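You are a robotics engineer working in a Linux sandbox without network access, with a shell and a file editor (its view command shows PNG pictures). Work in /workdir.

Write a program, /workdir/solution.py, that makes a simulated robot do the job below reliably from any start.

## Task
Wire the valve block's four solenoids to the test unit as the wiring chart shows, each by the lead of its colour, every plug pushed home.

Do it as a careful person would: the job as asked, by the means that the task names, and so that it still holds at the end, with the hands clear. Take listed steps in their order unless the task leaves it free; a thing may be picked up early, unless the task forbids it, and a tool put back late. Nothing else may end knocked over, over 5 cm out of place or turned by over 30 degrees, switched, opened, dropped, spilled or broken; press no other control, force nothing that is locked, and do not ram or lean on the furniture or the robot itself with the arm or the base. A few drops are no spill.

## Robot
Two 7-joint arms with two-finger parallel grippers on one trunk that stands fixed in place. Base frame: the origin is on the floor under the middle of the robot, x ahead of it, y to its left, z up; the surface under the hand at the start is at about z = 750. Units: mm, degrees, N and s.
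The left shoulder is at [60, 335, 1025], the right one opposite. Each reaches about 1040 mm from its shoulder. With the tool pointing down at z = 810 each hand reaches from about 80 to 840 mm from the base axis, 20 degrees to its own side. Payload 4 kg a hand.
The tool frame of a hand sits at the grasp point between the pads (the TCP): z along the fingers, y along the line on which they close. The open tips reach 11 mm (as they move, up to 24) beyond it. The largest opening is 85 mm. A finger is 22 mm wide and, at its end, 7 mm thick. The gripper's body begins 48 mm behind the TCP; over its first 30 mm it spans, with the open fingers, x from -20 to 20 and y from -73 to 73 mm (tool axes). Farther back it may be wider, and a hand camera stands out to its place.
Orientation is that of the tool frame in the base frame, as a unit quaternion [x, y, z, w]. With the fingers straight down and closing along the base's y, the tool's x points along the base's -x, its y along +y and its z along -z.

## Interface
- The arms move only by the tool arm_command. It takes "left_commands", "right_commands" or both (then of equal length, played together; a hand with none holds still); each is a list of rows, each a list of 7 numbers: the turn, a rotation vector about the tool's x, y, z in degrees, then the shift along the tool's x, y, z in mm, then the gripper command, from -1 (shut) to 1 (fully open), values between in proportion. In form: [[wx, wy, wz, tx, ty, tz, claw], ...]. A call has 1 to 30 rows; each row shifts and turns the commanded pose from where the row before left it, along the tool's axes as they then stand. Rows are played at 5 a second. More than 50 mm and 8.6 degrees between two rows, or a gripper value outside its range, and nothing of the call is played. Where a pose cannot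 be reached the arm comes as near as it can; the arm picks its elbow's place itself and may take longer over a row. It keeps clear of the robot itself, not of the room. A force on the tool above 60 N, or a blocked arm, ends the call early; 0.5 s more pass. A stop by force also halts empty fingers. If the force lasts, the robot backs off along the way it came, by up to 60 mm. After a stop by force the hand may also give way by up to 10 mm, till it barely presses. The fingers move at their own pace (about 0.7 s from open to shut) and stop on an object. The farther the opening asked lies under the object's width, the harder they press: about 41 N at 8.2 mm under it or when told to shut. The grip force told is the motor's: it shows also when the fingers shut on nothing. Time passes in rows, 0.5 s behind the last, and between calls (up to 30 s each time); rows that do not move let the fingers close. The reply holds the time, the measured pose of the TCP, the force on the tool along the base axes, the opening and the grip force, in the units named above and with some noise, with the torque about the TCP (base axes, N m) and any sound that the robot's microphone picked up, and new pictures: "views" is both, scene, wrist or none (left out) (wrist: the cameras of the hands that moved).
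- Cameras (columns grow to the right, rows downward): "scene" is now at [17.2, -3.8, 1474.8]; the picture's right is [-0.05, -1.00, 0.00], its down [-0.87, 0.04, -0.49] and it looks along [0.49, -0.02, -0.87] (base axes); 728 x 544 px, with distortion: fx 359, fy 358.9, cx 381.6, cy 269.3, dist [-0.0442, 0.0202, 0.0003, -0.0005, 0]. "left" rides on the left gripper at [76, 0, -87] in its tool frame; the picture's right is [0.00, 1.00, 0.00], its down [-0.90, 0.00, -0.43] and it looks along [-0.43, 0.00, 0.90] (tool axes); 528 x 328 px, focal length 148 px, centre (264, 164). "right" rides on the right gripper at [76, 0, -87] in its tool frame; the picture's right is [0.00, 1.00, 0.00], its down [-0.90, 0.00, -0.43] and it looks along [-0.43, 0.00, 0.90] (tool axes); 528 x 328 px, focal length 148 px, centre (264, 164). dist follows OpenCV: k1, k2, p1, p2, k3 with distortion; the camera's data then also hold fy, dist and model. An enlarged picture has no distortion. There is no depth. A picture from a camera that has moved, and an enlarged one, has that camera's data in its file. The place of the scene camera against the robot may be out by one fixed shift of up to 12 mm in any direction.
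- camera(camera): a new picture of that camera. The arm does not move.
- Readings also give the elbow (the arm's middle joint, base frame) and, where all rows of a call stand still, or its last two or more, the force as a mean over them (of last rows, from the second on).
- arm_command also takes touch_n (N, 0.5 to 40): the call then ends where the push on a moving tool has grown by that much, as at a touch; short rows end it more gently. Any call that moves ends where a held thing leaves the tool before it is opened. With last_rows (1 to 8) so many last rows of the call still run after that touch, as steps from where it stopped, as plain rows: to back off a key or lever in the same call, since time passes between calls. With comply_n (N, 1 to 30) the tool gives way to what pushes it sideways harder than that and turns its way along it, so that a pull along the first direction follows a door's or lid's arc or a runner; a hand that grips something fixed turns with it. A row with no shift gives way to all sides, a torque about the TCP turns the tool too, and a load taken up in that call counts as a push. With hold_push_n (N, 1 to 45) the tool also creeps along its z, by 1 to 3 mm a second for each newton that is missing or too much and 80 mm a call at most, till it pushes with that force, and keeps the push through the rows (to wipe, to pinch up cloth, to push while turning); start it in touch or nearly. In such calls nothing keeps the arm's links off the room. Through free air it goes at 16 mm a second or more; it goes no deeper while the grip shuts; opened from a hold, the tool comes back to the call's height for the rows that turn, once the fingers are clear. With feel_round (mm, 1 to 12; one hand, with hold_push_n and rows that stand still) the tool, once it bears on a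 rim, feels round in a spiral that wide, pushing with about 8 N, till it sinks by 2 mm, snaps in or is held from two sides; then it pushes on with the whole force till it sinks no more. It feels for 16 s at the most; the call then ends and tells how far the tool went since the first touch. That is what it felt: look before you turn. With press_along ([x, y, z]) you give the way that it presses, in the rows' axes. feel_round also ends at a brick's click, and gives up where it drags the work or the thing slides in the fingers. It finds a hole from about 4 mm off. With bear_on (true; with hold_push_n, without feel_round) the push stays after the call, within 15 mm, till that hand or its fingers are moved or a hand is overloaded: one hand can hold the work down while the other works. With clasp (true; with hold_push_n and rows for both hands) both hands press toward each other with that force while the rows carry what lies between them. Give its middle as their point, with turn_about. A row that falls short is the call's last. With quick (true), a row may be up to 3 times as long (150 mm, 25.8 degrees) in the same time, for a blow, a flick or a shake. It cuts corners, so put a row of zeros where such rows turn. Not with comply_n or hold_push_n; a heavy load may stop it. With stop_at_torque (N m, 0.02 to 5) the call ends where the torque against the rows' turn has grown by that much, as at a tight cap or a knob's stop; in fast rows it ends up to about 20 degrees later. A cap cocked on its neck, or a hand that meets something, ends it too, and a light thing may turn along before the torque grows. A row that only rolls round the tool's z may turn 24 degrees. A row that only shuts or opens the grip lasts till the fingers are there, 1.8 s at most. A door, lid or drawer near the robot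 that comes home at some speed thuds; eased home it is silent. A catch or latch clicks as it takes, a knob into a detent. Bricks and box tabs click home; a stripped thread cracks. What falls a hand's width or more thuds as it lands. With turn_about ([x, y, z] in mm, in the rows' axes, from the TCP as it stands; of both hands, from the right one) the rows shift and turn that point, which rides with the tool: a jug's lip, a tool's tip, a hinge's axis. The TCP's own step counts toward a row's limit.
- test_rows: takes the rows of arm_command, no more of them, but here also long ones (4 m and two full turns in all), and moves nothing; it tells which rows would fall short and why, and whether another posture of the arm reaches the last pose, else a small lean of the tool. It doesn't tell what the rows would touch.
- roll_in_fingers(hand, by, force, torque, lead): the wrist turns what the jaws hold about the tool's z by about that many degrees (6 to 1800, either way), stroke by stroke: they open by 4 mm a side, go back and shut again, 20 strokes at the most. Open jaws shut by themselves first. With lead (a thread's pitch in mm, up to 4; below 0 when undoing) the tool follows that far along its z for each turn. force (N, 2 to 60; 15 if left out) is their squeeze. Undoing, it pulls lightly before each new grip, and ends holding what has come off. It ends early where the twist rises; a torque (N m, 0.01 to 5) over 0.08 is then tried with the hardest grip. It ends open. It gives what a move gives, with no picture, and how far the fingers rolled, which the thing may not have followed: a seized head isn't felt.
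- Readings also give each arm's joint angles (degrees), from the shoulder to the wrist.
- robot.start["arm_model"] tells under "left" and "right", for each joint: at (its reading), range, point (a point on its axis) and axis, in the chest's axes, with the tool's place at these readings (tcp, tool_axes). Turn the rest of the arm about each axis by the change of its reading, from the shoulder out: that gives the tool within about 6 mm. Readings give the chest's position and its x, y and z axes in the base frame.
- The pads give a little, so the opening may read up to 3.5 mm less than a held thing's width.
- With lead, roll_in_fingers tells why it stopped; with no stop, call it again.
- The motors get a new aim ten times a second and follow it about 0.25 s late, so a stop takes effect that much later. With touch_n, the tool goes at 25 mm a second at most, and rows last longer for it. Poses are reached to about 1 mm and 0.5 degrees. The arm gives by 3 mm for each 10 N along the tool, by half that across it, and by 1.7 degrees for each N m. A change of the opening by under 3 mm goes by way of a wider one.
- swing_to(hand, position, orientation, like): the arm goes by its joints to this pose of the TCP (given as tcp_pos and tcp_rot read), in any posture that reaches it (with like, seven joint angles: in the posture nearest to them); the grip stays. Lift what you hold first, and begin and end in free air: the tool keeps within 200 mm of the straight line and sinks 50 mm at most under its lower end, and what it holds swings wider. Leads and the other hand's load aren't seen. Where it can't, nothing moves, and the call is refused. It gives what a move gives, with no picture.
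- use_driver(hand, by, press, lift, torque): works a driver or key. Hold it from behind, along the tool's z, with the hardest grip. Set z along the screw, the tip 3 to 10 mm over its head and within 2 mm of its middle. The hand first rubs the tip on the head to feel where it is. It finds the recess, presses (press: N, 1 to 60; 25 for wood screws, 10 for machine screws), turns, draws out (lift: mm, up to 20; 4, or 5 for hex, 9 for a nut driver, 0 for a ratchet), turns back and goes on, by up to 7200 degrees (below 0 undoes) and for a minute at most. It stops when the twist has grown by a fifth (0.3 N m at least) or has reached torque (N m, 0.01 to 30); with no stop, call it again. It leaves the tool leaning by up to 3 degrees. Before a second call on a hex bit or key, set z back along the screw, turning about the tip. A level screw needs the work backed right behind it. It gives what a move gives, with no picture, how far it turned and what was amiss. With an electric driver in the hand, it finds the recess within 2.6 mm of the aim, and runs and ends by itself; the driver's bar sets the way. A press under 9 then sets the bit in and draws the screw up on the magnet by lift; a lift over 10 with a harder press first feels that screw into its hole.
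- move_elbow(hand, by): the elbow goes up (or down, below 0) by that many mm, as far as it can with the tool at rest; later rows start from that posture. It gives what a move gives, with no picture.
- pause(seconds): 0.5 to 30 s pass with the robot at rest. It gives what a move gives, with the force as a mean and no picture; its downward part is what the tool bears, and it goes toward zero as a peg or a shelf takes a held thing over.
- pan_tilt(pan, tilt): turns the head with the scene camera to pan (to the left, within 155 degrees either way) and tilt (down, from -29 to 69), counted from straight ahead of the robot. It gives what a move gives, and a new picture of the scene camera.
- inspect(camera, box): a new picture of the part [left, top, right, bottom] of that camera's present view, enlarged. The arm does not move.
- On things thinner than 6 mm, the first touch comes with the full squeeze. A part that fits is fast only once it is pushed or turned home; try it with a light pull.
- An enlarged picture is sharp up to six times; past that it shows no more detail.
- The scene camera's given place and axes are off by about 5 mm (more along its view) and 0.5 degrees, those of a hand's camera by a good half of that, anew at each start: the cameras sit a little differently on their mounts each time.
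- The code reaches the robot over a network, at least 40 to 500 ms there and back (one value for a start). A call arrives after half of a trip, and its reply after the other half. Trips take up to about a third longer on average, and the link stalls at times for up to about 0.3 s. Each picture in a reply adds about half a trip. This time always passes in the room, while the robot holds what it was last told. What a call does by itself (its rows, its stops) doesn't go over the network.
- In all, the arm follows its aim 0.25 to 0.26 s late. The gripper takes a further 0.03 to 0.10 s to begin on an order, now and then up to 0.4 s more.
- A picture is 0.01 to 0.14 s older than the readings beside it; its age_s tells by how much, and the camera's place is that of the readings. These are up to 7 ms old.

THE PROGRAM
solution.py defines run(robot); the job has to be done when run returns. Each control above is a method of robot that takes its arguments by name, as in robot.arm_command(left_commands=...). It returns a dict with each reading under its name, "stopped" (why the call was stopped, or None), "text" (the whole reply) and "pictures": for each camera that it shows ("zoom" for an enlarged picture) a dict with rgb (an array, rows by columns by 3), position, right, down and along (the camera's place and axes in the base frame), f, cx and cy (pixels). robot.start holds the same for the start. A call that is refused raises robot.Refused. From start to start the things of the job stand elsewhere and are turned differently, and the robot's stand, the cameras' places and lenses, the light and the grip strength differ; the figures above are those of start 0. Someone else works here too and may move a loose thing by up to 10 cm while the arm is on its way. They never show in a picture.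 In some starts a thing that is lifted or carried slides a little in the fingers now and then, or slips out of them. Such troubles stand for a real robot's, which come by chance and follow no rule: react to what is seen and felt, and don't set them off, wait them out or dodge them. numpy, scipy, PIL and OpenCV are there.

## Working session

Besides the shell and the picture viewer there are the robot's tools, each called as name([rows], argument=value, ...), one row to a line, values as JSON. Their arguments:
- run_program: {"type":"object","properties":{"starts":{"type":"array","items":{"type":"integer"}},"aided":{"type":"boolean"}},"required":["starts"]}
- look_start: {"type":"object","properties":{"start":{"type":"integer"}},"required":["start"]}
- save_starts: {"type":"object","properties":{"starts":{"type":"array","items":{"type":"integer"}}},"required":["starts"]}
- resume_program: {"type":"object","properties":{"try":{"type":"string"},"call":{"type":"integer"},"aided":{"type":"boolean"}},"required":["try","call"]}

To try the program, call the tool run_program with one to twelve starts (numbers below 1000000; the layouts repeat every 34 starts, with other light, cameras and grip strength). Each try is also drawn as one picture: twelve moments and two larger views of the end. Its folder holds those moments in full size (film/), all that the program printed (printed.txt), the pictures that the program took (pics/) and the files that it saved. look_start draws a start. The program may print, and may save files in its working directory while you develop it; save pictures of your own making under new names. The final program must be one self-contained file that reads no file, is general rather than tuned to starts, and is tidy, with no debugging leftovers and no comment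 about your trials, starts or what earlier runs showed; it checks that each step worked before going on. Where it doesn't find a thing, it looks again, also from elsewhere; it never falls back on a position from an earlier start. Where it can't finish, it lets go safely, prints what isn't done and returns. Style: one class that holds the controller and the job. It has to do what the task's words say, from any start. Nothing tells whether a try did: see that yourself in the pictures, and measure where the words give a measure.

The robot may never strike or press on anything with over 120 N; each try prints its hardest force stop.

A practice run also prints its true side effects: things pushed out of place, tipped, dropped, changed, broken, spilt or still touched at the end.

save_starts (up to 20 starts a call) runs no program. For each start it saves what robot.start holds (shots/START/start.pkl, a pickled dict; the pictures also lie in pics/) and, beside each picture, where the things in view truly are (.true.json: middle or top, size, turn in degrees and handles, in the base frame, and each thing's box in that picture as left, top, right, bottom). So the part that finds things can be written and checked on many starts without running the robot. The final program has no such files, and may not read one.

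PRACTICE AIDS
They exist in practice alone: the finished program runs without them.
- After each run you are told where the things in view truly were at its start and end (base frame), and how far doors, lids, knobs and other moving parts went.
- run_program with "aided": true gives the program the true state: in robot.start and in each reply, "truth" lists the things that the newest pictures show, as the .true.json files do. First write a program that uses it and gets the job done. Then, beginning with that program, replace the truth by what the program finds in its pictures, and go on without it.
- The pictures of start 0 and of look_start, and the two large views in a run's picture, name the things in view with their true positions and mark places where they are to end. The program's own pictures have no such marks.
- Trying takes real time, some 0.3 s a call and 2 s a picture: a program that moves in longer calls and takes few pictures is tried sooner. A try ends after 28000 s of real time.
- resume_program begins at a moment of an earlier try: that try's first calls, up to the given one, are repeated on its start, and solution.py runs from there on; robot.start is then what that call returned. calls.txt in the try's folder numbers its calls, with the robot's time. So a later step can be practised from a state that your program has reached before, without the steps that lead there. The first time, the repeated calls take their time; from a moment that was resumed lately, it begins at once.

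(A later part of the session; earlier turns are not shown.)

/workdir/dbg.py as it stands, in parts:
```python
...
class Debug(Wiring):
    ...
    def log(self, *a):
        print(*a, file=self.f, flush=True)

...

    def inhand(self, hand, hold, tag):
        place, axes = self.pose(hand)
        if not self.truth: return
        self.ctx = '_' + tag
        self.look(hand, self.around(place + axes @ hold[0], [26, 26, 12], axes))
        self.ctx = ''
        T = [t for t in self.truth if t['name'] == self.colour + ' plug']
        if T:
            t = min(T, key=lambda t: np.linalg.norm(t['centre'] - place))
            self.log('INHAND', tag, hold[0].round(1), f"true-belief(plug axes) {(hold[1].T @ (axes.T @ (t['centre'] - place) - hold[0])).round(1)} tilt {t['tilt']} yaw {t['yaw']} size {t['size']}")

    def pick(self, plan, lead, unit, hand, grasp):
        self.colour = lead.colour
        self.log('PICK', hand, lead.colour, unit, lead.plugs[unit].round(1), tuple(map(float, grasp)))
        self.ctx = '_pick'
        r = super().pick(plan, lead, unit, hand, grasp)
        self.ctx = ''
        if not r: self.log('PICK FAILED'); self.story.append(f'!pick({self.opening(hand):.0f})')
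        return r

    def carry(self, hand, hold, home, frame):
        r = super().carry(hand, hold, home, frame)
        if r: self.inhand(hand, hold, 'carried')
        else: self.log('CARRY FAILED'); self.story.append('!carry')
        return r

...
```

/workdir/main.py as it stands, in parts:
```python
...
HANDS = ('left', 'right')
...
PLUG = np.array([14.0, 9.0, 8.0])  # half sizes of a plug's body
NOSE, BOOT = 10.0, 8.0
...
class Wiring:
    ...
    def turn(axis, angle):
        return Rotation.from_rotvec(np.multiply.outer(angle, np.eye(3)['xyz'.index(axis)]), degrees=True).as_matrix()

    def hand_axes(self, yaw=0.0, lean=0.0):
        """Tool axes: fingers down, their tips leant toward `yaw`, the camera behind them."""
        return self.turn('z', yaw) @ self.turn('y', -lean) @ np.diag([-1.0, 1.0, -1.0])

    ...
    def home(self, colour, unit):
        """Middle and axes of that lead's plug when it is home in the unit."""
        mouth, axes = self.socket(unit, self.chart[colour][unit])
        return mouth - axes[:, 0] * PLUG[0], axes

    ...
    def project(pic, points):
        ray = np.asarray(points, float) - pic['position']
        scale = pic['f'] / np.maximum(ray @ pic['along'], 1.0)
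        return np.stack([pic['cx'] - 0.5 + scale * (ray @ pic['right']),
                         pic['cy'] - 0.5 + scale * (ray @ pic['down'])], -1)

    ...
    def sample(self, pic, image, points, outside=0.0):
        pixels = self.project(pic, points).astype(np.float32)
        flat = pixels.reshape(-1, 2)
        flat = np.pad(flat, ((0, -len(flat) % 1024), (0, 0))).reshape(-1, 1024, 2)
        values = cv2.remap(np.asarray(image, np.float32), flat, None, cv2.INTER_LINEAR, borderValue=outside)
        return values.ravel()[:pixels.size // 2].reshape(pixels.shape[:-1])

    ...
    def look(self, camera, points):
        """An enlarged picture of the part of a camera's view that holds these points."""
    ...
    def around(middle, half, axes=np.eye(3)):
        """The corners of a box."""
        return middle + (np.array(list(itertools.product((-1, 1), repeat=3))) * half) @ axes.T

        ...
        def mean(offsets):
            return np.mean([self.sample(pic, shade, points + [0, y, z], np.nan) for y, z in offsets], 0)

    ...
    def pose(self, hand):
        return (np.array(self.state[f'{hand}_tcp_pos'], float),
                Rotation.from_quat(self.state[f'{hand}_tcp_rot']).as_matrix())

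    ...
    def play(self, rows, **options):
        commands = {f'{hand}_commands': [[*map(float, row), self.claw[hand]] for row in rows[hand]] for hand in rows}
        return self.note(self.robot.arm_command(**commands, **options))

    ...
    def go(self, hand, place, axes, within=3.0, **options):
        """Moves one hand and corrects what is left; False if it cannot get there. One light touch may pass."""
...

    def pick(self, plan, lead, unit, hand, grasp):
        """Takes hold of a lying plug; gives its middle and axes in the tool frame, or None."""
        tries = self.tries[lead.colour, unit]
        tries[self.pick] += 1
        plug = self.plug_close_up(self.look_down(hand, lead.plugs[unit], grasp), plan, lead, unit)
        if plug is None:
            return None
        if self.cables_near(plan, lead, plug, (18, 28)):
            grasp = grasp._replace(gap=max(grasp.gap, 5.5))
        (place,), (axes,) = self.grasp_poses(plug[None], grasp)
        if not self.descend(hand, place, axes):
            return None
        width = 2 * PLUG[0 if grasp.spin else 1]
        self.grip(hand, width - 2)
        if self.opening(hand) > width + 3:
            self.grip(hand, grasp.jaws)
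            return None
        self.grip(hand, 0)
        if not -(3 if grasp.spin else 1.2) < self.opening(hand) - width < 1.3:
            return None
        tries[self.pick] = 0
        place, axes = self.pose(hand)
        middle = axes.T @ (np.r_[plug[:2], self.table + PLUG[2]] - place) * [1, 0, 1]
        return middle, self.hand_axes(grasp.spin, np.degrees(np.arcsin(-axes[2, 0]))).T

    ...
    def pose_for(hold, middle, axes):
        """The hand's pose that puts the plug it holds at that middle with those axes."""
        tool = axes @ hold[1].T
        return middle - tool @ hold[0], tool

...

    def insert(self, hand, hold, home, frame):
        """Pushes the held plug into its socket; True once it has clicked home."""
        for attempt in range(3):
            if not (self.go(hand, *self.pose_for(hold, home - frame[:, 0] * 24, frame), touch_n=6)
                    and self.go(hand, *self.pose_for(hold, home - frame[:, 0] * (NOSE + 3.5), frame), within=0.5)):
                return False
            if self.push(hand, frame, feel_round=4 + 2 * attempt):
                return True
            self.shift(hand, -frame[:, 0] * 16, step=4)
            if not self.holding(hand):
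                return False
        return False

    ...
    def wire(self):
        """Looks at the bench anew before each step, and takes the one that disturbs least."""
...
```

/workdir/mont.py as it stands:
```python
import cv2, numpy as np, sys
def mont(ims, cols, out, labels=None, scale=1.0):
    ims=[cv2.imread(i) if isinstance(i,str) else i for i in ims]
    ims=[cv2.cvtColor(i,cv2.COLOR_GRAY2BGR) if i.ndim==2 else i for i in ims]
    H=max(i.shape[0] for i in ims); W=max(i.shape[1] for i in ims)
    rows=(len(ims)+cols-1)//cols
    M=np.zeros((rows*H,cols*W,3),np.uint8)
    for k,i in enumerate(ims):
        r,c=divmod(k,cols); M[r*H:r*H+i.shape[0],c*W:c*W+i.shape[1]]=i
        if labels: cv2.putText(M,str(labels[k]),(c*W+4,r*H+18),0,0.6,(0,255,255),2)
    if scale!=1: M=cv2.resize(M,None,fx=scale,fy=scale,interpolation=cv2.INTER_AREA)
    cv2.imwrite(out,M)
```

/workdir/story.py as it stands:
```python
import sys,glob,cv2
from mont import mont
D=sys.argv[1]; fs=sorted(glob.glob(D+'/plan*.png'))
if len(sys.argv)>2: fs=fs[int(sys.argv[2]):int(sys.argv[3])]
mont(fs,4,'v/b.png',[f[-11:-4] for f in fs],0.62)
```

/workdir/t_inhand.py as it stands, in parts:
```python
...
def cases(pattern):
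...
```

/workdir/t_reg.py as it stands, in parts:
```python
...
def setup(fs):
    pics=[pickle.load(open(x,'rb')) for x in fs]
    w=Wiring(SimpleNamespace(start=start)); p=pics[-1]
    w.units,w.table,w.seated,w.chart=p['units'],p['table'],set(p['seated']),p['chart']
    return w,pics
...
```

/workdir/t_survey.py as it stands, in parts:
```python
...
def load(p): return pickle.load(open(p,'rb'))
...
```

```bash
cd /workdir && cat > t_ov.py <<'EOF'
from t_inhand import *
from mont import mont
A=cases('runs/01[1-48]*')
sel=[a for a in A if abs(a[6]-90)>6][:8]+A[::23]
ims=[];L=[]
for f,hand,c,u,h0,d,tilt in sel[:24]:
    w,(pic,)=setup([f]); place,axes=pic['pose'][hand]; frame=w.units[u][1]; middle=place+axes@h0+frame@d
    R=frame@w.turn('y',90.-tilt); im=pic['rgb'][...,::-1].copy()
    for P in ([14,9,8],[14,-9,8],[-14,9,8],[-14,-9,8],[-14,9,-8],[-14,-9,-8],[-22,0,0],[24,0,3]):
        q=w.project(pic,middle+R@np.array(P,float)); cv2.drawMarker(im,tuple(int(round(v)) for v in q),(0,255,0),cv2.MARKER_CROSS,7)
    ims.append(im[30:310,164:364]); L.append(f'{tilt}')
mont(ims,8,'v/b.png',L,1.17)
EOF
python t_ov.py
```

```text
(no output)
```

View /workdir/v/b.png

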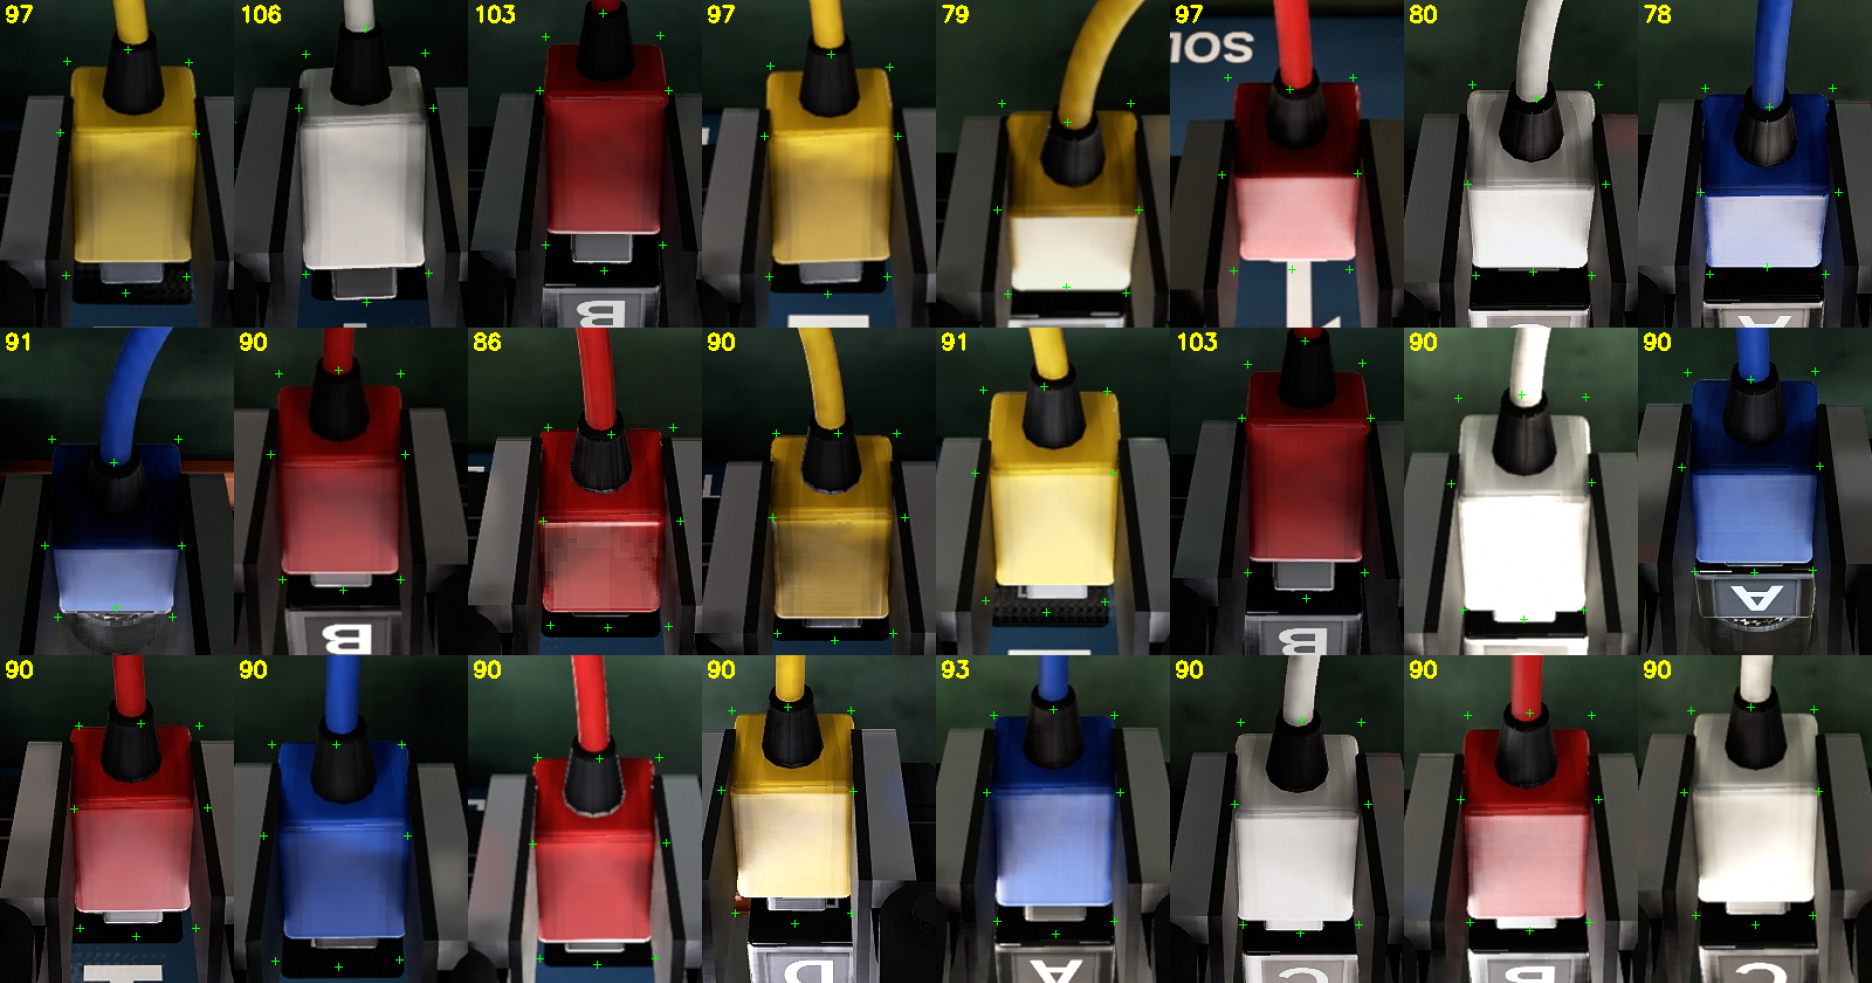

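```bash
cd /workdir && cat > t_inhand2.py <<'EOF'
from t_inhand import *
import json
def est2(a):
    f,hand,c,u,h0,d,tilt=a
    w,(pic,)=setup([f]); place,axes=pic['pose'][hand]; frame=w.units[u][1]; middle=place+axes@h0
    img=cv2.GaussianBlur(np.log(pic['rgb'].astype(np.float32)+15),(0,0),sigmaX=3,sigmaY=1.2)
    grad=np.gradient(img,axis=0)
    out=[]
    T=np.mgrid[-7:7.1:.3,-6:6.1:.3,-20:21].reshape(3,-1).T
    R=frame@w.turn('y',T[:,2]); M=middle+T[:,:2]@frame.T[::2]
    for A,C,lam in PARS:
        sc=0
        for (x,z),sign in (((-A,-C),1),((-A,C),1),((A,C),-1)):
            g=np.clip(sign*grad,0,None).mean(2)
            v=np.min([w.sample(pic,g,M+R@np.array([x,y,z])) for y in (-6.3,6.3)],0)
            sc=sc+np.sqrt(v)
        sc=sc-lam*(T[:,:2]**2).sum(1)
        out.append(np.r_[T[sc.argmax()],sc.max(),d[0],d[2],90-tilt])
    return out
PARS=json.loads(sys.argv[2])
if __name__=='__main__':
    A=cases(sys.argv[1]); A=[a for k,a in enumerate(A) if k%int(sys.argv[3])==0 or abs(a[6]-90)>4]
    with Pool(2) as P: RR=np.array(P.map(est2,A))
    for j,p in enumerate(PARS):
        R=RR[:,j]; E=R[:,:3]-R[:,4:]
        print(p,len(A),'med',np.median(E,0).round(1),'p5',np.percentile(E,5,0).round(1),'p95',np.percentile(E,95,0).round(1),'max',abs(E).max(0).round(1))
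    for a,r in zip(A,RR[:,0]):
        if abs(r[6])>6 or abs(r[2]-r[6])>4: print(a[0][5:21],a[2],r.round(1))
EOF
OMP_NUM_THREADS=1 timeout 570 python t_inhand2.py 'runs/01[1-48]*' '[[13,7.6,0.002],[13.5,7.6,0.002],[13,7.2,0.002],[13,7.6,0.005]]' 3
```

```text
[13, 7.6, 0.002] 133 med [-0.5  0.1  3. ] p5 [-2.2 -3.3 -3. ] p95 [2.8 1.9 4. ] max [ 5.6  4.4 19. ]
[13.5, 7.6, 0.002] 133 med [ 0.8 -0.8  4. ] p5 [-1.  -3.7 -0.4] p95 [3.7 0.8 5. ] max [ 5.2  5.6 14. ]
[13, 7.2, 0.002] 133 med [-2.2  1.7  3. ] p5 [-4.9 -1.7 -2. ] p95 [1.1 3.9 5. ] max [ 5.4  4.5 18. ]
[13, 7.6, 0.005] 133 med [-0.2 -0.   3. ] p5 [-2.1 -2.4 -2. ] p95 [2.2 1.6 4. ] max [5.4 3.3 5. ]
011_start0/p043_ yellow [ 0.5 -3.6 -9.   1.3 -0.7 -1.5 -7. ]
011_start14/p033 blue [-0.7  0.6  0.   1.3  1.3 -0.6 -5. ]
012_start50/p023 white [  3.2  -3.3 -11.    1.5   1.3  -2.8 -16. ]
012_start50/p031 red [ -0.1  -5.4 -11.    1.3  -0.7  -4.4 -13. ]
012_start53/p032 yellow [  2.3  -3.9 -10.    1.1  -0.2  -0.6  -7. ]
014_start78/p035 yellow [-2.2  3.6 12.   1.5 -0.4  1.8 11. ]
014_start80/p030 red [-4.3  0.  -4.   1.3 -0.5 -1.1 -7. ]
014_start84/p035 blue [  5.6   3.3 -20.    0.7   0.    1.4  -1. ]
018_start74/p047 white [-2.5  3.9 12.   1.6 -0.8  2.6 10. ]
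018_start74/p054 blue [ 1.7  0.9 13.   1.6 -0.6  2.5 12. ]
018_start74/p069 blue [ 0.5  2.4 15.   1.6 -0.7  2.9 13. ]
018_start74/p077 blue [ 0.5  2.1 15.   1.6 -1.7  2.9 14. ]
018_start74/p084 blue [-0.1  2.7 15.   1.6 -1.1  2.2 13. ]
018_start78/p039 white [ 0.8 -0.9 -3.   1.7  0.3 -0.3 -7. ]
018_start85/p051 blue [-0.7  1.5  0.   1.3  0.2  0.5 -5. ]
```

```bash
cd /workdir && grep -hE "INHAND|INSERT" runs/01[1-48]*/log.txt | paste - - | awk '{for(i=1;i<=NF;i++) if($i=="tilt") t=$(i+1); if (t>95||t<86||$0~/False/) print}' | cut -c1-200; OMP_NUM_THREADS=1 timeout 570 python t_inhand2.py 'runs/01[1-48]*' '[[12.5,7.9,0.005],[12.5,7.6,0.005],[12.2,7.8,0.005],[13,8.2,0.005],[12.5,7.9,0.01]]' 3
```

```text
INHAND carried [-2.5 -0.  21. ] true-belief(plug axes) [-0.7  0.5 -1.5] tilt 97 yaw -90.0 size [18.0, 16.0, 46.0]	INSERT True off [ 2.3 -1.3  1.3]
INHAND carried [-1.8 -0.  20.2] true-belief(plug axes) [ 1.3 -0.8 -2.8] tilt 106 yaw -90.0 size [18.0, 16.0, 46.0]	INSERT True off [-1.3  0.3  0.9]
INHAND carried [-1.9 -0.  21. ] true-belief(plug axes) [-0.7 -0.  -4.4] tilt 103 yaw -91.0 size [18.0, 16.0, 46.0]	INSERT True off [2.  0.2 3.1]
INHAND carried [-1.4 -0.  24.3] true-belief(plug axes) [-0.2  0.1 -0.6] tilt 97 yaw -89.0 size [18.0, 16.0, 46.0]	INSERT True off [ 2.3 -0.3  1.5]
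INHAND carried [-1.7 -0.  20.4] true-belief(plug axes) [ 0.3 -0.3 -2.1] tilt 96 yaw -91.0 size [18.0, 16.0, 46.0]	INSERT True off [ 1.9 -0.4  1.5]
INHAND carried [-2.1 -0.  20.2] true-belief(plug axes) [-0.4 -0.3  1.8] tilt 79 yaw -91.0 size [18.0, 16.0, 46.0]	INSERT False off [-17.2   0.9   2.7]
INHAND carried [-1.4 -0.  24.5] true-belief(plug axes) [-0.5 -0.5 -1.1] tilt 97 yaw -90.0 size [18.0, 16.0, 46.0]	INSERT True off [ 2.2 -0.6  0.9]
INHAND carried [-1.3 -0.  25.2] true-belief(plug axes) [6.3 0.3 2.5] tilt 91 yaw -90.0 size [18.0, 16.0, 46.0]	INSERT False off [-20.9  -1.7  -0.2]
INHAND carried [-2.  -0.  24.6] true-belief(plug axes) [-0.8  0.3  2.6] tilt 80 yaw -90.0 size [18.0, 16.0, 46.0]	INSERT False off [-12.   -0.6   4.6]
INHAND carried [-2.5 -0.  21.3] true-belief(plug axes) [-0.6  0.1  2.5] tilt 78 yaw -91.0 size [18.0, 16.0, 46.0]	INSERT False off [-13.5   7.6   7.2]
INHAND carried [-1.9 -0.  20.5] true-belief(plug axes) [-0.7  0.1  2.9] tilt 77 yaw -91.0 size [18.0, 16.0, 46.0]	INSERT False off [-17.1   1.    2.6]
INHAND carried [-1.5  0.  20.6] true-belief(plug axes) [-1.7 -0.1  2.9] tilt 76 yaw -90.0 size [18.0, 16.0, 46.0]	INSERT False off [-16.1   0.3   3.3]
INHAND carried [-2.  -0.  20.4] true-belief(plug axes) [-1.1 -0.5  2.2] tilt 77 yaw -91.0 size [18.0, 16.0, 46.0]	INSERT False off [-17.    0.7   3.6]
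INHAND carried [-0.2  0.  21.7] true-belief(plug axes) [ 0.3  0.5 -0.3] tilt 97 yaw -90.0 size [18.0, 16.0, 46.0]	INSERT True off [-1.2 -0.9  1.3]
[12.5, 7.9, 0.005] 133 med [ 0.1 -0.5  2. ] p5 [-1.4 -2.4 -3.4] p95 [2.1 1.1 2. ] max [6.1 3.3 4. ]
[12.5, 7.6, 0.005] 133 med [-0.9  0.7  2. ] p5 [-3.3 -2.2 -4. ] p95 [1.2 2.3 3. ] max [4.1 3.2 4. ]
[12.2, 7.8, 0.005] 133 med [-0.9  0.3  1. ] p5 [-2.8 -1.8 -5. ] p95 [1.2 2.2 2. ] max [4.3 3.  6. ]
[13, 8.2, 0.005] 133 med [ 2.6 -2.5  2. ] p5 [-1.3 -4.1  1. ] p95 [4.3 0.8 9. ] max [ 4.8  5.  17. ]
[12.5, 7.9, 0.01] 133 med [-0.  -0.5  2. ] p5 [-1.5 -2.  -2.4] p95 [1.6 1.1 2.4] max [3.4 3.2 4. ]
011_start0/p043_ yellow [ -0.4  -3.  -11.    1.3  -0.7  -1.5  -7. ]
012_start50/p023 white [  2.3  -3.  -20.    1.5   1.3  -2.8 -16. ]
012_start50/p031 red [ -0.7  -4.8 -13.    1.2  -0.7  -4.4 -13. ]
012_start53/p032 yellow [  0.8  -2.7 -10.    1.1  -0.2  -0.6  -7. ]
014_start78/p035 yellow [-0.4  2.1 11.   1.6 -0.4  1.8 11. ]
014_start80/p030 red [-1.  -1.5 -6.   1.3 -0.5 -1.1 -7. ]
018_start74/p047 white [-0.1  1.8 10.   1.6 -0.8  2.6 10. ]
018_start74/p054 blue [ 1.7  0.6 12.   1.6 -0.6  2.5 12. ]
018_start74/p069 blue [ 1.7  1.2 14.   1.6 -0.7  2.9 13. ]
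018_start74/p077 blue [ 1.7  0.9 14.   1.6 -1.7  2.9 14. ]
018_start74/p084 blue [-0.1  2.4 14.   1.6 -1.1  2.2 13. ]
018_start78/p039 white [ 2.  -1.8 -5.   1.7  0.3 -0.3 -7. ]
```

```bash
cd /workdir && python - <<'EOF'
s=open('main.py').read()
def rep(a,b,n=1):
    global s
    assert s.count(a)==n,(a,s.count(a))
    s=s.replace(a,b)
rep('''    def insert(self, hand, hold, home, frame):
        """Pushes the held plug into its socket; True once it has clicked home."""
        for attempt in range(3):
            if not (self.go(hand, *self.pose_for(hold, home - frame[:, 0] * 24, frame), touch_n=6)
                    and self.go(hand, *self.pose_for(hold, home - frame[:, 0] * (NOSE + 3.5), frame), within=0.5)):
                return False
''','''    def hold_seen(self, hand, hold):
        """The hold as the hand's camera shows it, by the plug's three cross edges, and how far the nose dips."""
        place, axes = self.pose(hand)
        pic = self.look(hand, self.around(place + axes @ hold[0], [26, 26, 12], axes))
        shade = cv2.GaussianBlur(np.log(pic['rgb'].astype(np.float32) + 15), (0, 0), sigmaX=3, sigmaY=1.2)
        tries = np.mgrid[-7:7.1:0.3, -6:6.1:0.3, -20:21].reshape(3, -1).T  # forward, up, dip
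        middles, frames = hold[0] + tries[:, :2] @ hold[1].T[::2], hold[1] @ self.turn('y', tries[:, 2])
        scores = -0.01 * np.sum(tries[:, :2] ** 2, 1)
        for x, z in ((-12.5, -7.9), (-12.5, 7.9), (12.5, 7.9)):
            edge = np.maximum(-np.sign(x) * np.gradient(shade, axis=0), 0).mean(2)
            scores += np.sqrt(np.min([self.sample(pic, edge, place + (middles + frames @ [x, y, z]) @ axes.T)
                                      for y in (-6.3, 6.3)], 0))
        best = scores.argmax()
        frame = hold[1] @ self.turn('y', max(tries[best, 2], -5))  # the hand has no room to stand steeper
        nose = middles[best] + frames[best] @ [PLUG[0] + NOSE, 0, 0]
        return (nose - frame @ [PLUG[0] + NOSE, 0, 0], frame), tries[best, 2]

    def insert(self, hand, hold, home, frame):
        """Pushes the held plug into its socket; True once it has clicked home."""
        for attempt in range(3):
            seen, dip = self.hold_seen(hand, hold)
            aim = seen if attempt == 1 or dip > 6 else hold
            if not (self.go(hand, *self.pose_for(aim, home - frame[:, 0] * 24, frame), touch_n=6)
                    and self.go(hand, *self.pose_for(aim, home - frame[:, 0] * (NOSE + 3.5), frame), within=0.5)):
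                return False
''')
open('main.py','w').write(s)
d=open('dbg.py').read()
a=d.index('    def inhand(self'); b=d.index('    def pick(self')
d=d[:a]+'''    def hold_seen(self, hand, hold):
        place, axes = self.pose(hand)
        self.ctx = '_carried'
        r = super().hold_seen(hand, hold)
        self.ctx = ''
        T = [t for t in self.truth or [] if t['name'] == self.colour + ' plug']
        seen = f"seen {(hold[1].T @ (r[0][0] - hold[0])).round(1)} dip {r[1]}"
        if T:
            t = min(T, key=lambda t: np.linalg.norm(t['centre'] - place))
            self.log('INHAND carried', hold[0].round(1), f"true-belief(plug axes) {(hold[1].T @ (axes.T @ (t['centre'] - place) - hold[0])).round(1)} tilt {t['tilt']} yaw {t['yaw']}", seen)
        else: self.log('INHAND', seen)
        if abs(r[1]) > 6: self.story.append(f'dip{r[1]:.0f}')
        return r

'''+d[b:]
d=d.replace("""        if r: self.inhand(hand, hold, 'carried')
        else: self.log""","""        if not r: self.log""")
open('dbg.py','w').write(d)
EOF
cat main.py dbg.py > solution.py; python -c "import solution"
python - <<'EOF'
import glob,re,numpy as np
S=[];E=[]
for f in glob.glob('/workdir/runs/018*/log.txt'):
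    for blk in open(f).read().split('PICK ')[1:]:
        if blk.startswith('FAILED'): continue
        L=[l for l in blk.split('SURVEY')[0].split('\n') if l.startswith('   #')]
        o=[float(re.search(r' o([\d.]+)',l)[1]) for l in L]
        t=['touch' in l for l in L]
        ends='90.0,' in blk.split('\n')[0].split('(')[1][:7]
        k=[i for i in range(1,len(o)) if t[i-1] and not t[i] and o[i]<(33 if ends else 27)]
        if k: (E if ends else S).append((o[k[0]],o[k[0]+1]))
print(np.percentile(S,(0,5,50,95,100),axis=0).T,len(S)); print(np.array(E).T)
EOF
grep -n "SURVEY #178\|SURVEY #235\|SURVEY #339" runs/018_start74/log.txt | cut -c1-40; sed -n 1,3p runs/018_start74/calls.txt | cut -c1-200; grep -n -A14 "PICK right blue 1 \[ 394.8" runs/018_start74/log.txt | cut -c1-170
```

```text
[[17.6 17.7 18.  18.2 18.2]
 [17.6 17.7 18.  18.2 18.2]] 75
[[25.8 25.8 26.1 26.8 26.2 25.9 26.4 26.  25.8 25.9 26.  26.4 26.3 26.
  26.4 26.2]
 [25.8 25.8 26.1 26.8 26.2 25.9 25.7 26.  25.8 25.9 26.  25.7 25.9 26.
  26.4 26.2]]
278:SURVEY #178 plan045 red L530 - [383,
355:SURVEY #235 plan052 red L525 - [382,
497:SURVEY #339 plan067 red L530 - [383,
1 2.1 s swing_to
2 4.7 s swing_to
3 6.0 s pan_tilt
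361:PICK right blue 1 [ 394.8 -145.3  -95.2] (0.0, 14.0, 2.0, 2.0, 30.0)
362-   #236 t484 arm_c r  [390.4, -220.3, 908.1] F[-0.4, 0.4, 0.3] o30.0 j[7, 16, -14, 116, 6, 47, 60] e1426  
363-   pic p053_right_pick
364-   #238 t487 arm_c r  [391.7, -138.0, 887.2] F[0.9, -0.5, -0.4] o30.0 j[31, 28, -11, 105, 19, 59, 39] e1396  
365-   #239 t491 arm_c r touch5 [393.4, -137.3, 799.1] F[0.1, 0.4, -1.0] o30.0 j[33, 38, -9, 109, 23, 45, 33] e1358  
366-   #240 t493 arm_c r touch4 [392.8, -137.3, 777.9] F[0.6, 0.2, 0.1] o30.0 j[34, 40, -8, 110, 24, 42, 31] e1346  
367-   #241 t494 arm_c r  [392.8, -136.2, 778.2] F[-0.5, 0.6, 1.3] o17.9 j[34, 40, -8, 110, 24, 42, 31] e1348  
368-   #242 t495 arm_c r  [392.8, -136.4, 778.2] F[0.6, 1.3, 1.9] o17.9 j[34, 40, -8, 110, 24, 42, 31] e1351  
369-   #243 t498 arm_c r touch6 [392.3, -136.9, 833.5] F[-0.1, 0.2, -0.9] o17.9 j[32, 33, -10, 108, 22, 50, 34] e1377  
370-   #244 t504 arm_c r touch6 [473.0, -38.1, 837.5] F[0.4, -0.1, -1.4] o17.9 j[20, 38, -30, 103, 46, 41, 101] e1356  
371-   pic p054_right_carried
372-INHAND carried [-2.5 -0.  21.3] true-belief(plug axes) [-0.6  0.1  2.5] tilt 78 yaw -91.0 size [18.0, 16.0, 46.0]
373-   #246 t507 arm_c r touch6 [488.7, -38.7, 811.7] F[-0.6, 0.0, 0.3] o17.9 j[21, 42, -28, 102, 48, 38, 100] e1342  
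374-   #247 t508 arm_c r  [500.2, -38.2, 812.7] F[-0.9, 0.1, 0.9] o17.9 j[20, 43, -29, 100, 48, 40, 102] e1338  
375-   #248 t509 arm_c r  [500.2, -38.1, 812.7] F[-0.6, 0.3, -0.3] o17.9 j[20, 43, -29, 100, 48, 40, 103] e1332  
```

```bash
cd /workdir && cat > resume.py <<'EOF'
import sys,re,pickle,glob,ast
run,call=sys.argv[1],int(sys.argv[2])
T=open(f'runs/{run}/log.txt').read()
n=re.search(rf'SURVEY #{call} plan(\d+)',T)[1]
mount=re.search(r"UNITS .* (\{.*\})",T)[1]
p=pickle.load(open(f'runs/{run}/p{n}_scene_survey.pkl','rb'))
tail=f'''
_run0 = Debug.run
def _resumed(self):
    self.units = [(np.array(m), np.array(a)) for m, a in {[(m.tolist(),a.tolist()) for m,a in p['units']]}]
    self.table, self.seated, self.chart = {float(p['table'])}, set({sorted(p['seated'])}), {p['chart']}
    self.mount = {{k: np.array(v) for k, v in {mount}.items()}}
    self.views.update(self.robot.arm_command(left_commands=[[0] * 6 + [0]], right_commands=[[0] * 6 + [0]], views='both')['pictures'])
    self.claw = dict.fromkeys(HANDS, 0.0)
    self.play({{h: np.zeros((1, 6)) for h in HANDS}})
    self.wire()
Debug.run = _resumed
'''
open('solution.py','w').write(open('main.py').read()+open('dbg.py').read()+tail)
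EOF
python resume.py 018_start74 235 && python -c "import solution" && tail -12 solution.py | cut -c1-200
```

```text
    print('seated', len(d.seated), 'elbow', d.low, ' '.join(d.story))

_run0 = Debug.run
def _resumed(self):
    self.units = [(np.array(m), np.array(a)) for m, a in [([533.350893116256, 189.24210039955872, 790.9891717362241], [[0.9999975673762179, -0.002205729277663548, 0.0], [0.002205729277663548, 0.999997
    self.table, self.seated, self.chart = 750.1616899307026, set([('blue', 0), ('red', 0), ('yellow', 0)]), {'red': (0, 1), 'yellow': (1, 3), 'blue': (2, 0), 'white': (3, 2)}
    self.mount = {k: np.array(v) for k, v in {'left': [-0.77, -0.07, -2.59, 0.17, -0.13, -0.09], 'right': [-0.96, -1.19, -2.08, -0.04, 0.13, -0.05], 'scene': [6.86, 4.96, -2.7, -0.17, 0.24, 0.02]}.ite
    self.views.update(self.robot.arm_command(left_commands=[[0] * 6 + [0]], right_commands=[[0] * 6 + [0]], views='both')['pictures'])
    self.claw = dict.fromkeys(HANDS, 0.0)
    self.play({h: np.zeros((1, 6)) for h in HANDS})
    self.wire()
Debug.run = _resumed
```

resume_program(try="018_start74", call=235, aided=true)

```text
start 74: the program ran to its end; ended at 1066 s after 269 calls; force stops 0; side effects: none; picture: runs/019_start74/film.png
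truly, at the start (base frame, mm): red lead middle [452.0, -71.0, 753.0]; red plug middle [524.0, 168.0, 758.0], turned -8.0 degrees; red plug middle [385.0, -310.0, 758.0], turned 173.0 degrees; yellow lead middle [306.0, 80.0, 753.0]; yellow plug middle [332.0, 327.0, 758.0], turned -6.0 degrees; yellow plug middle [281.0, -166.0, 758.0], turned 174.0 degrees; blue lead middle [478.0, -39.0, 754.0]; blue plug middle [409.0, 198.0, 758.0], turned 18.0 degrees; blue plug middle [516.0, -280.0, 758.0], turned -168.0 degrees; white lead middle [508.0, 56.0, 753.0]; white plug middle [499.0, 303.0, 758.0], turned 2.0 degrees; white plug middle [519.0, -191.0, 758.0], turned -178.0 degrees; apply piston middle [495.0, -423.0, 757.0], turned -90.0 degrees; splined hub middle [370.0, -440.0, 774.0], turned -90.0 degrees; pinion washer middle [375.0, 510.0, 762.0], turned -90.0 degrees; needle bearing middle [435.0, 510.0, 760.0], turned -90.0 degrees
truly, at the end (base frame, mm): red lead middle [430.0, 95.0, 770.0]; red plug middle [522.0, 262.0, 792.0], turned -89.0 degrees; red plug middle [522.0, -85.0, 792.0], turned -91.0 degrees; yellow lead middle [448.0, 19.0, 778.0]; yellow plug middle [522.0, 214.0, 792.0], turned -90.0 degrees; yellow plug middle [521.0, -181.0, 792.0], turned -93.0 degrees; blue lead middle [408.0, 42.0, 770.0]; blue plug middle [522.0, 166.0, 793.0], turned -90.0 degrees; blue plug middle [522.0, -38.0, 793.0], turned -89.0 degrees; white lead middle [411.0, 13.0, 767.0]; white plug middle [522.0, 118.0, 792.0], turned -89.0 degrees; white plug middle [522.0, -134.0, 792.0], turned -91.0 degrees; lugged steel plate middle [396.0, -565.0, 812.0], turned -90.0 degrees; lugged steel plate middle [436.0, -565.0, 812.0], turned -90.0 degrees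; lugged steel plate middle [476.0, -565.0, 812.0], turned -90.0 degrees; lugged steel plate middle [516.0, -565.0, 812.0], turned -90.0 degrees
seated 8 elbow 1126.3 aside-r0 !pick(16) aside-r0E aside-r1 LOST aside-y0 aside-b0 w1 r1 w0 dip8 y1 r0 b1 y0 b0
```

```bash
cd /workdir && grep -E "INHAND|INSERT|PICK|SPOT|PULL|ASIDE|SURVEY|UNWIND" runs/019_start74/log.txt | cut -c1-210 | head -60; head -8 runs/019_start74/log.txt | cut -c1-200; python story.py runs/019_start74 0 8
```

```text
SURVEY #11 plan006 red L505 [299, 528, -176] [428, 166, -102] | yellow L510 [508, 221, 18] [281, -162, -93] | blue L510 [422, 231, 117] [507, -258, -79] | white L510 [429, 307, 106] [401, -176, -110] out [None,
ASIDE
SPOT [309. 508. 160.]
PICK left red 0 [ 299.2  528.  -176.3] (0.0, 22.0, 2.0, 2.0, 30.0)
PICK FAILED
SURVEY #25 plan009 red L505 [300, 529, -176] [430, 166, -101] | yellow L510 [509, 221, 17] [282, -162, -94] | blue L520 [423, 231, 117] [507, -259, -76] | white L505 [430, 307, 105] [402, -177, -113] out []
ASIDE
SPOT [250. 539. 158.]
PICK left red 0 [ 300.1  528.7 -176.1] (-90.0, -14.0, -5.0, 9.3, 36.0)
SURVEY #40 plan012 red L510 [249, 537, 168] [430, 166, -101] | yellow L510 [510, 221, 17] [282, -162, -94] | blue L510 [423, 231, 115] [507, -259, -75] | white L505 [430, 308, 107] [402, -176, -112] out []
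ASIDE
SPOT [ 360.  216. -123.]
PICK right red 1 [ 429.8  165.8 -100.9] (0.0, 14.0, 2.0, 2.0, 30.0)
UNWIND
SURVEY #57 plan015 red L505 [256, 553, 169] [428, 166, -102] | yellow L510 [510, 223, 17] [282, -162, -94] | blue L515 [429, 235, 106] [507, -256, -80] | white L505 [430, 308, 105] [402, -177, -112] out []
ASIDE
SPOT [370. 283.  80.]
PICK left yellow 0 [510.4 223.   17.5] (0.0, 22.0, 2.0, 2.0, 30.0)
SURVEY #74 plan018 red L505 [256, 553, 169] [428, 165, -103] | yellow L510 [369, 287, 66] [282, -185, -92] | blue L510 [429, 235, 106] [507, -256, -80] | white L505 [430, 308, 105] [402, -176, -112] out []
ASIDE
SPOT [389. 225. 110.]
PICK left blue 0 [429.4 235.3 106.1] (0.0, 14.0, 2.0, 2.0, 30.0)
UNWIND
SURVEY #91 plan021 red L505 [256, 553, 167] [426, 166, -106] | yellow L510 [369, 287, 65] [282, -185, -92] | blue L505 [386, 224, 110] [506, -253, -80] | white L505 [431, 308, 103] [402, -177, -112] out []
PICK right white 1 [ 402.3 -176.5 -112.3] (0.0, 14.0, 2.0, 2.0, 30.0)
INHAND carried [-1.4 -0.  20.2] true-belief(plug axes) [-0.6  0.4  0.4] tilt 90 yaw -91.0 seen [-1.   0.   0.6] dip 2.0
INSERT True off [2.  0.4 0.4]
SURVEY #114 plan025 red L505 [256, 553, 168] [426, 166, -107] | yellow L510 [369, 287, 65] [282, -185, -92] | blue L505 [386, 224, 110] [506, -253, -81] | white L520 [436, 305, 104] - out [-1]
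PICK right red 1 [ 426.   165.7 -106.9] (0.0, 14.0, 2.0, 2.0, 30.0)
INHAND carried [-1.8 -0.  24.6] true-belief(plug axes) [-0.2  0.4 -0.1] tilt 95 yaw -91.0 seen [-1.3  0.   1.2] dip -2.0
INSERT True off [1.3 0.6 0.7]
UNWIND
SURVEY #135 plan029 red L520 [398, 349, 102] - | yellow L510 [369, 287, 65] [282, -185, -92] | blue L510 [386, 222, 104] [506, -253, -81] | white L525 [429, 4, 128] - out [-1, -2]
PICK left white 0 [429.2   3.6 127.8] (0.0, 14.0, 2.0, 2.0, 30.0)
INHAND carried [-1.7  0.  24.6] true-belief(plug axes) [-1.7  0.1  2.3] tilt 81 yaw -89.0 seen [-1.9  0.   0.6] dip 8.0
INSERT True off [4.  0.8 0.1]
SURVEY #157 plan033 red L520 [401, 334, 97] - | yellow L510 [369, 287, 66] [282, -185, -92] | blue L515 [385, 222, 104] [506, -253, -80] | white L545 - - out [-2, -1, -2]
PICK right yellow 1 [ 282.3 -184.7  -92.1] (0.0, 14.0, 2.0, 2.0, 30.0)
INHAND carried [-1.9  0.  20.2] true-belief(plug axes) [-0.5  0.1  0. ] tilt 90 yaw -90.0 seen [-0.4  0.   0.6] dip 2.0
INSERT True off [1.5 0.3 0.9]
UNWIND
SURVEY #181 plan037 red L520 [401, 334, 97] - | yellow L525 [356, 231, 90] - | blue L510 [385, 222, 105] [506, -253, -81] | white L545 - - out [-2, -2, -1, -2]
PICK left red 0 [400.8 334.3  96.8] (0.0, 14.0, 2.0, 2.0, 30.0)
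INHAND carried [-2.2 -0.  19.9] true-belief(plug axes) [-0.1  0.  -0.1] tilt 90 yaw -89.0 seen [-0.4  0.  -0.9] dip 1.0
INSERT True off [2.4 1.  1.6]
UNWIND
SURVEY #203 plan041 red L540 - - | yellow L525 [356, 231, 90] - | blue L510 [386, 222, 102] [506, -253, -80] | white L545 - - out [-2, -2, -1, -2, -2]
PICK right blue 1 [ 506.3 -253.1  -80.4] (0.0, 14.0, 2.0, 2.0, 30.0)
INHAND carried [-2.2  0.  20.2] true-belief(plug axes) [-0.4 -0.1  0.3] tilt 90 yaw -91.0 seen [ 0.2  0.  -0. ] dip 2.0
INSERT True off [1.4 0.7 0.7]
SURVEY #222 plan045 red L540 - - | yellow L525 [355, 233, 85] - | blue L520 [371, 312, 129] - | white L540 - - out [-2, -2, -1, -1, -2, -1]
PICK left yellow 0 [355.3 232.9  84.6] (0.0, 14.0, 2.0, 2.0, 30.0)
INHAND carried [-1.1 -0.  21. ] true-belief(plug axes) [ 1.3  0.6 -1. ] tilt 93 yaw -90.0 seen [-1.6  0.  -0.3] dip -1.0
INSERT True off [1.5 0.7 1.4]
SURVEY #246 plan049 red L540 - - | yellow L535 - - | blue L520 [371, 313, 128] - | white L540 - - out [-1, -2, -2, -1, -2, -2, -1]
PICK left blue 0 [371.2 313.1 128. ] (0.0, 14.0, 2.0, 2.0, 30.0)
INHAND carried [-1.8  0.  19.8] true-belief(plug axes) [-0.2 -0.2 -0.1] tilt 90 yaw -89.0 seen [-0.1  0.  -1.2] dip 1.0
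INSERT True off [2.3 0.9 2.1]
UNWIND
SURVEY #269 plan053 red L540 - - | yellow L535 - - | blue L545 - - | white L540 - - out [-1, -2, -6, -2, -1, -2, -2, -1]
   #1 t527 arm_c l  [402.7, 500.4, 1087.0] F[-0.3, 0.1, -0.3] o42.9 j[-23, 10, 4, 88, -1, 83, 137] e1440  
   #2 t528 arm_c l  [402.7, 500.4, 1087.0] F[0.7, -0.3, 0.3] o42.9 j[-23, 10, 4, 88, -1, 83, 137] e1440  
   pic p001_scene_survey
   pic p002_scene_survey
   pic p003_scene_survey
   pic p004_scene_survey
   pic p005_scene_survey
   pic p006_scene_survey
```

View /workdir/v/b.png

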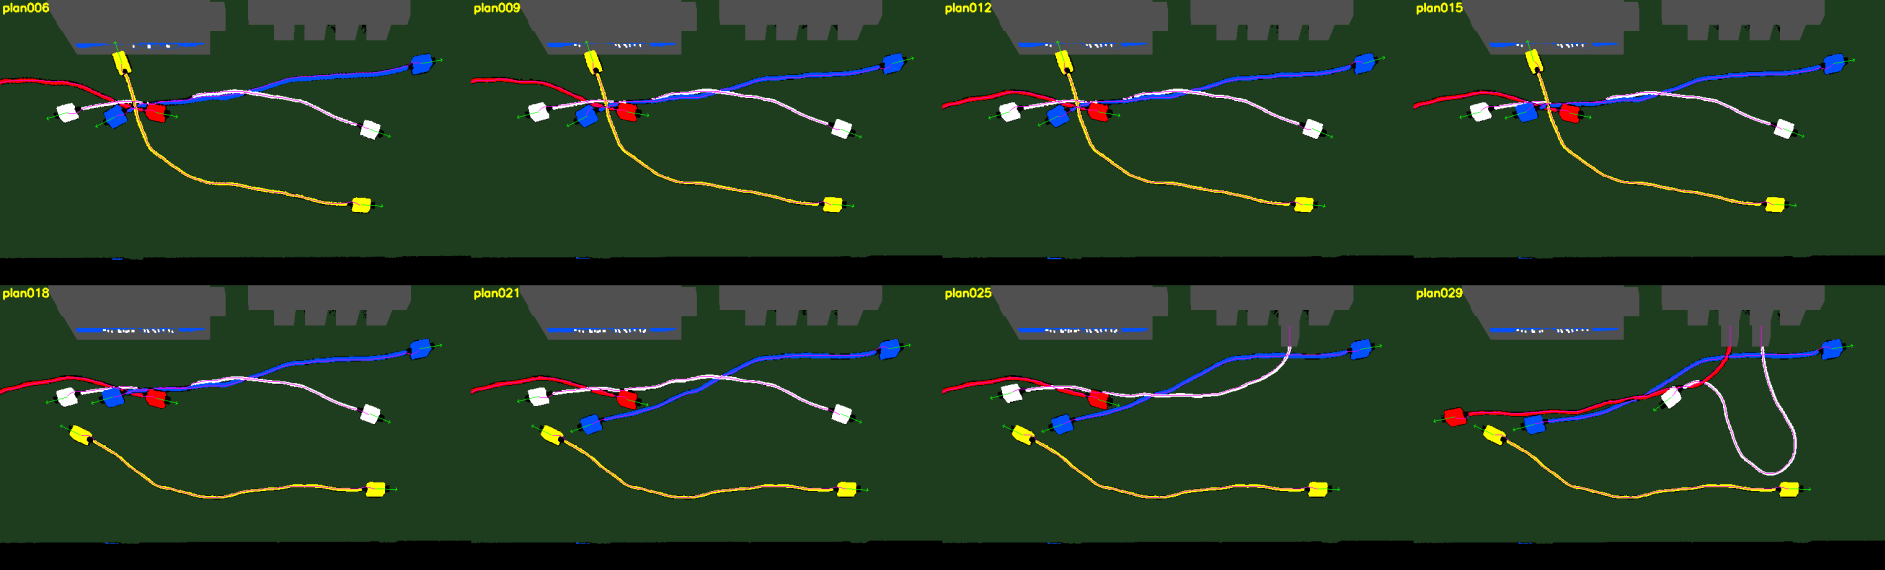

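```bash
cd /workdir && cat > e_pitch.py <<'EOF'

_pick0 = Debug.pick
_dips = itertools.cycle((13, 10, 17, 14))
def _pitched(self, plan, lead, unit, hand, grasp):
    if not self.story[-1].startswith('aside') and grasp.lean == 14:
        dip = next(_dips)
        hold = _pick0(self, plan, lead, unit, hand, grasp._replace(lean=14 + dip))
        self.story.append(f'(made{dip})')
        return hold and (hold[0] + self.hand_axes(0, 14).T @ [0, 0, -2.0], self.hand_axes(0, 14).T)
    return _pick0(self, plan, lead, unit, hand, grasp)
Debug.pick = _pitched
EOF
cat main.py dbg.py e_pitch.py > solution.py && python -c "import solution"
```

```text
(no output)
```

run_program(starts=[102,103], aided=true)

```text
start 102: the program ran to its end; ended at 530 s after 263 calls; force stops 0; side effects: none; picture: runs/020_start102/film.png
truly, at the start (base frame, mm): red lead middle [328.0, 11.0, 753.0]; red plug middle [368.0, 255.0, 758.0], turned -10.0 degrees; red plug middle [284.0, -232.0, 758.0], turned 175.0 degrees; yellow lead middle [289.0, -21.0, 754.0]; yellow plug middle [238.0, 221.0, 758.0], turned 14.0 degrees; yellow plug middle [350.0, -261.0, 758.0], turned -168.0 degrees; blue lead middle [516.0, 46.0, 753.0]; blue plug middle [540.0, 293.0, 758.0], turned -3.0 degrees; blue plug middle [473.0, -197.0, 758.0], turned 177.0 degrees; white lead middle [484.0, 62.0, 754.0]; white plug middle [464.0, 308.0, 758.0], turned 7.0 degrees; white plug middle [514.0, -184.0, 758.0], turned -172.0 degrees; planet pinion middle [500.0, 400.0, 760.0], turned -90.0 degrees; needle bearing middle [435.0, 410.0, 760.0], turned -90.0 degrees; pinion washer middle [375.0, 410.0, 762.0], turned -90.0 degrees; pin cap middle [320.0, 410.0, 755.0], turned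 -90.0 degrees
truly, at the end (base frame, mm): red lead middle [426.0, -8.0, 777.0]; red plug middle [521.0, 162.0, 793.0], turned -89.0 degrees; red plug middle [522.0, -186.0, 792.0], turned -90.0 degrees; yellow lead middle [448.0, -82.0, 782.0]; yellow plug middle [522.0, 114.0, 792.0], turned -90.0 degrees; yellow plug middle [522.0, -282.0, 792.0], turned -91.0 degrees; blue lead middle [402.0, -20.0, 767.0]; blue plug middle [522.0, 66.0, 792.0], turned -90.0 degrees; blue plug middle [522.0, -138.0, 792.0], turned -90.0 degrees; white lead middle [406.0, -100.0, 768.0]; white plug middle [521.0, 18.0, 793.0], turned -90.0 degrees; white plug middle [522.0, -234.0, 792.0], turned -90.0 degrees; lugged steel plate middle [396.0, -665.0, 812.0], turned -90.0 degrees; splined hub middle [370.0, -540.0, 774.0], turned -90.0 degrees; lugged steel plate middle [436.0, -665.0, 812.0], turned -90.0 degrees; pinion washer middle [375.0, 470.0, 762.0], turned -90.0 degrees
seated 8 elbow 1278.2 aside-b0E aside-w1E b1@22 w1 (made13) dip13 w0 (made10) dip9 b0 (made17) dip17 y1 (made14) dip14 y0 (made13) dip13 r0 (made10) r1 (made17) dip18

start 103: the program ran to its end; ended at 475 s after 256 calls; force stops 0; side effects: none; picture: runs/020_start103/film.png
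truly, at the start (base frame, mm): red lead middle [303.0, 73.0, 753.0]; red plug middle [286.0, 319.0, 758.0], turned 7.0 degrees; red plug middle [315.0, -171.0, 758.0], turned 175.0 degrees; yellow lead middle [319.0, -12.0, 754.0]; yellow plug middle [355.0, 233.0, 758.0], turned -9.0 degrees; yellow plug middle [277.0, -256.0, 758.0], turned 174.0 degrees; blue lead middle [444.0, -151.0, 754.0]; blue plug middle [478.0, 93.0, 758.0], turned -10.0 degrees; blue plug middle [426.0, -398.0, 758.0], turned 175.0 degrees; white lead middle [470.0, -61.0, 753.0]; white plug middle [475.0, 187.0, 758.0], turned -1.0 degrees; white plug middle [467.0, -309.0, 758.0], turned 179.0 degrees; wiring chart middle [774.0, -70.0, 883.0], turned -95.0 degrees; apply piston middle [495.0, -523.0, 757.0], turned -90.0 degrees; splined hub middle [370.0, -540.0, 774.0], turned -90.0 degrees; planet pinion middle [500.0, 400.0, 760.0], turned -90.0 degrees
truly, at the end (base frame, mm): red lead middle [427.0, -7.0, 774.0]; red plug middle [522.0, 162.0, 792.0], turned -90.0 degrees; red plug middle [522.0, -186.0, 792.0], turned -90.0 degrees; yellow lead middle [448.0, -82.0, 782.0]; yellow plug middle [522.0, 114.0, 792.0], turned -90.0 degrees; yellow plug middle [522.0, -282.0, 792.0], turned -90.0 degrees; blue lead middle [401.0, -34.0, 765.0]; blue plug middle [522.0, 66.0, 792.0], turned -90.0 degrees; blue plug middle [522.0, -138.0, 792.0], turned -90.0 degrees; white lead middle [407.0, -97.0, 768.0]; white plug middle [522.0, 18.0, 792.0], turned -90.0 degrees; white plug middle [522.0, -234.0, 792.0], turned -90.0 degrees; lugged steel plate middle [396.0, -665.0, 812.0], turned -90.0 degrees; splined hub middle [370.0, -540.0, 774.0], turned -90.0 degrees; lugged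 steel plate middle [436.0, -665.0, 812.0], turned -90.0 degrees; pinion washer middle [375.0, 470.0, 762.0], turned -90.0 degrees
seated 8 elbow 1291.9 aside-b0E aside-w0E b0 (made13) dip13 b1 (made10) dip11 w1 (made17) dip17 w0 (made14) dip14 y0 (made13) dip14 r1 (made10) dip7 r0 (made17) dip16 y1 (made14) dip14
```

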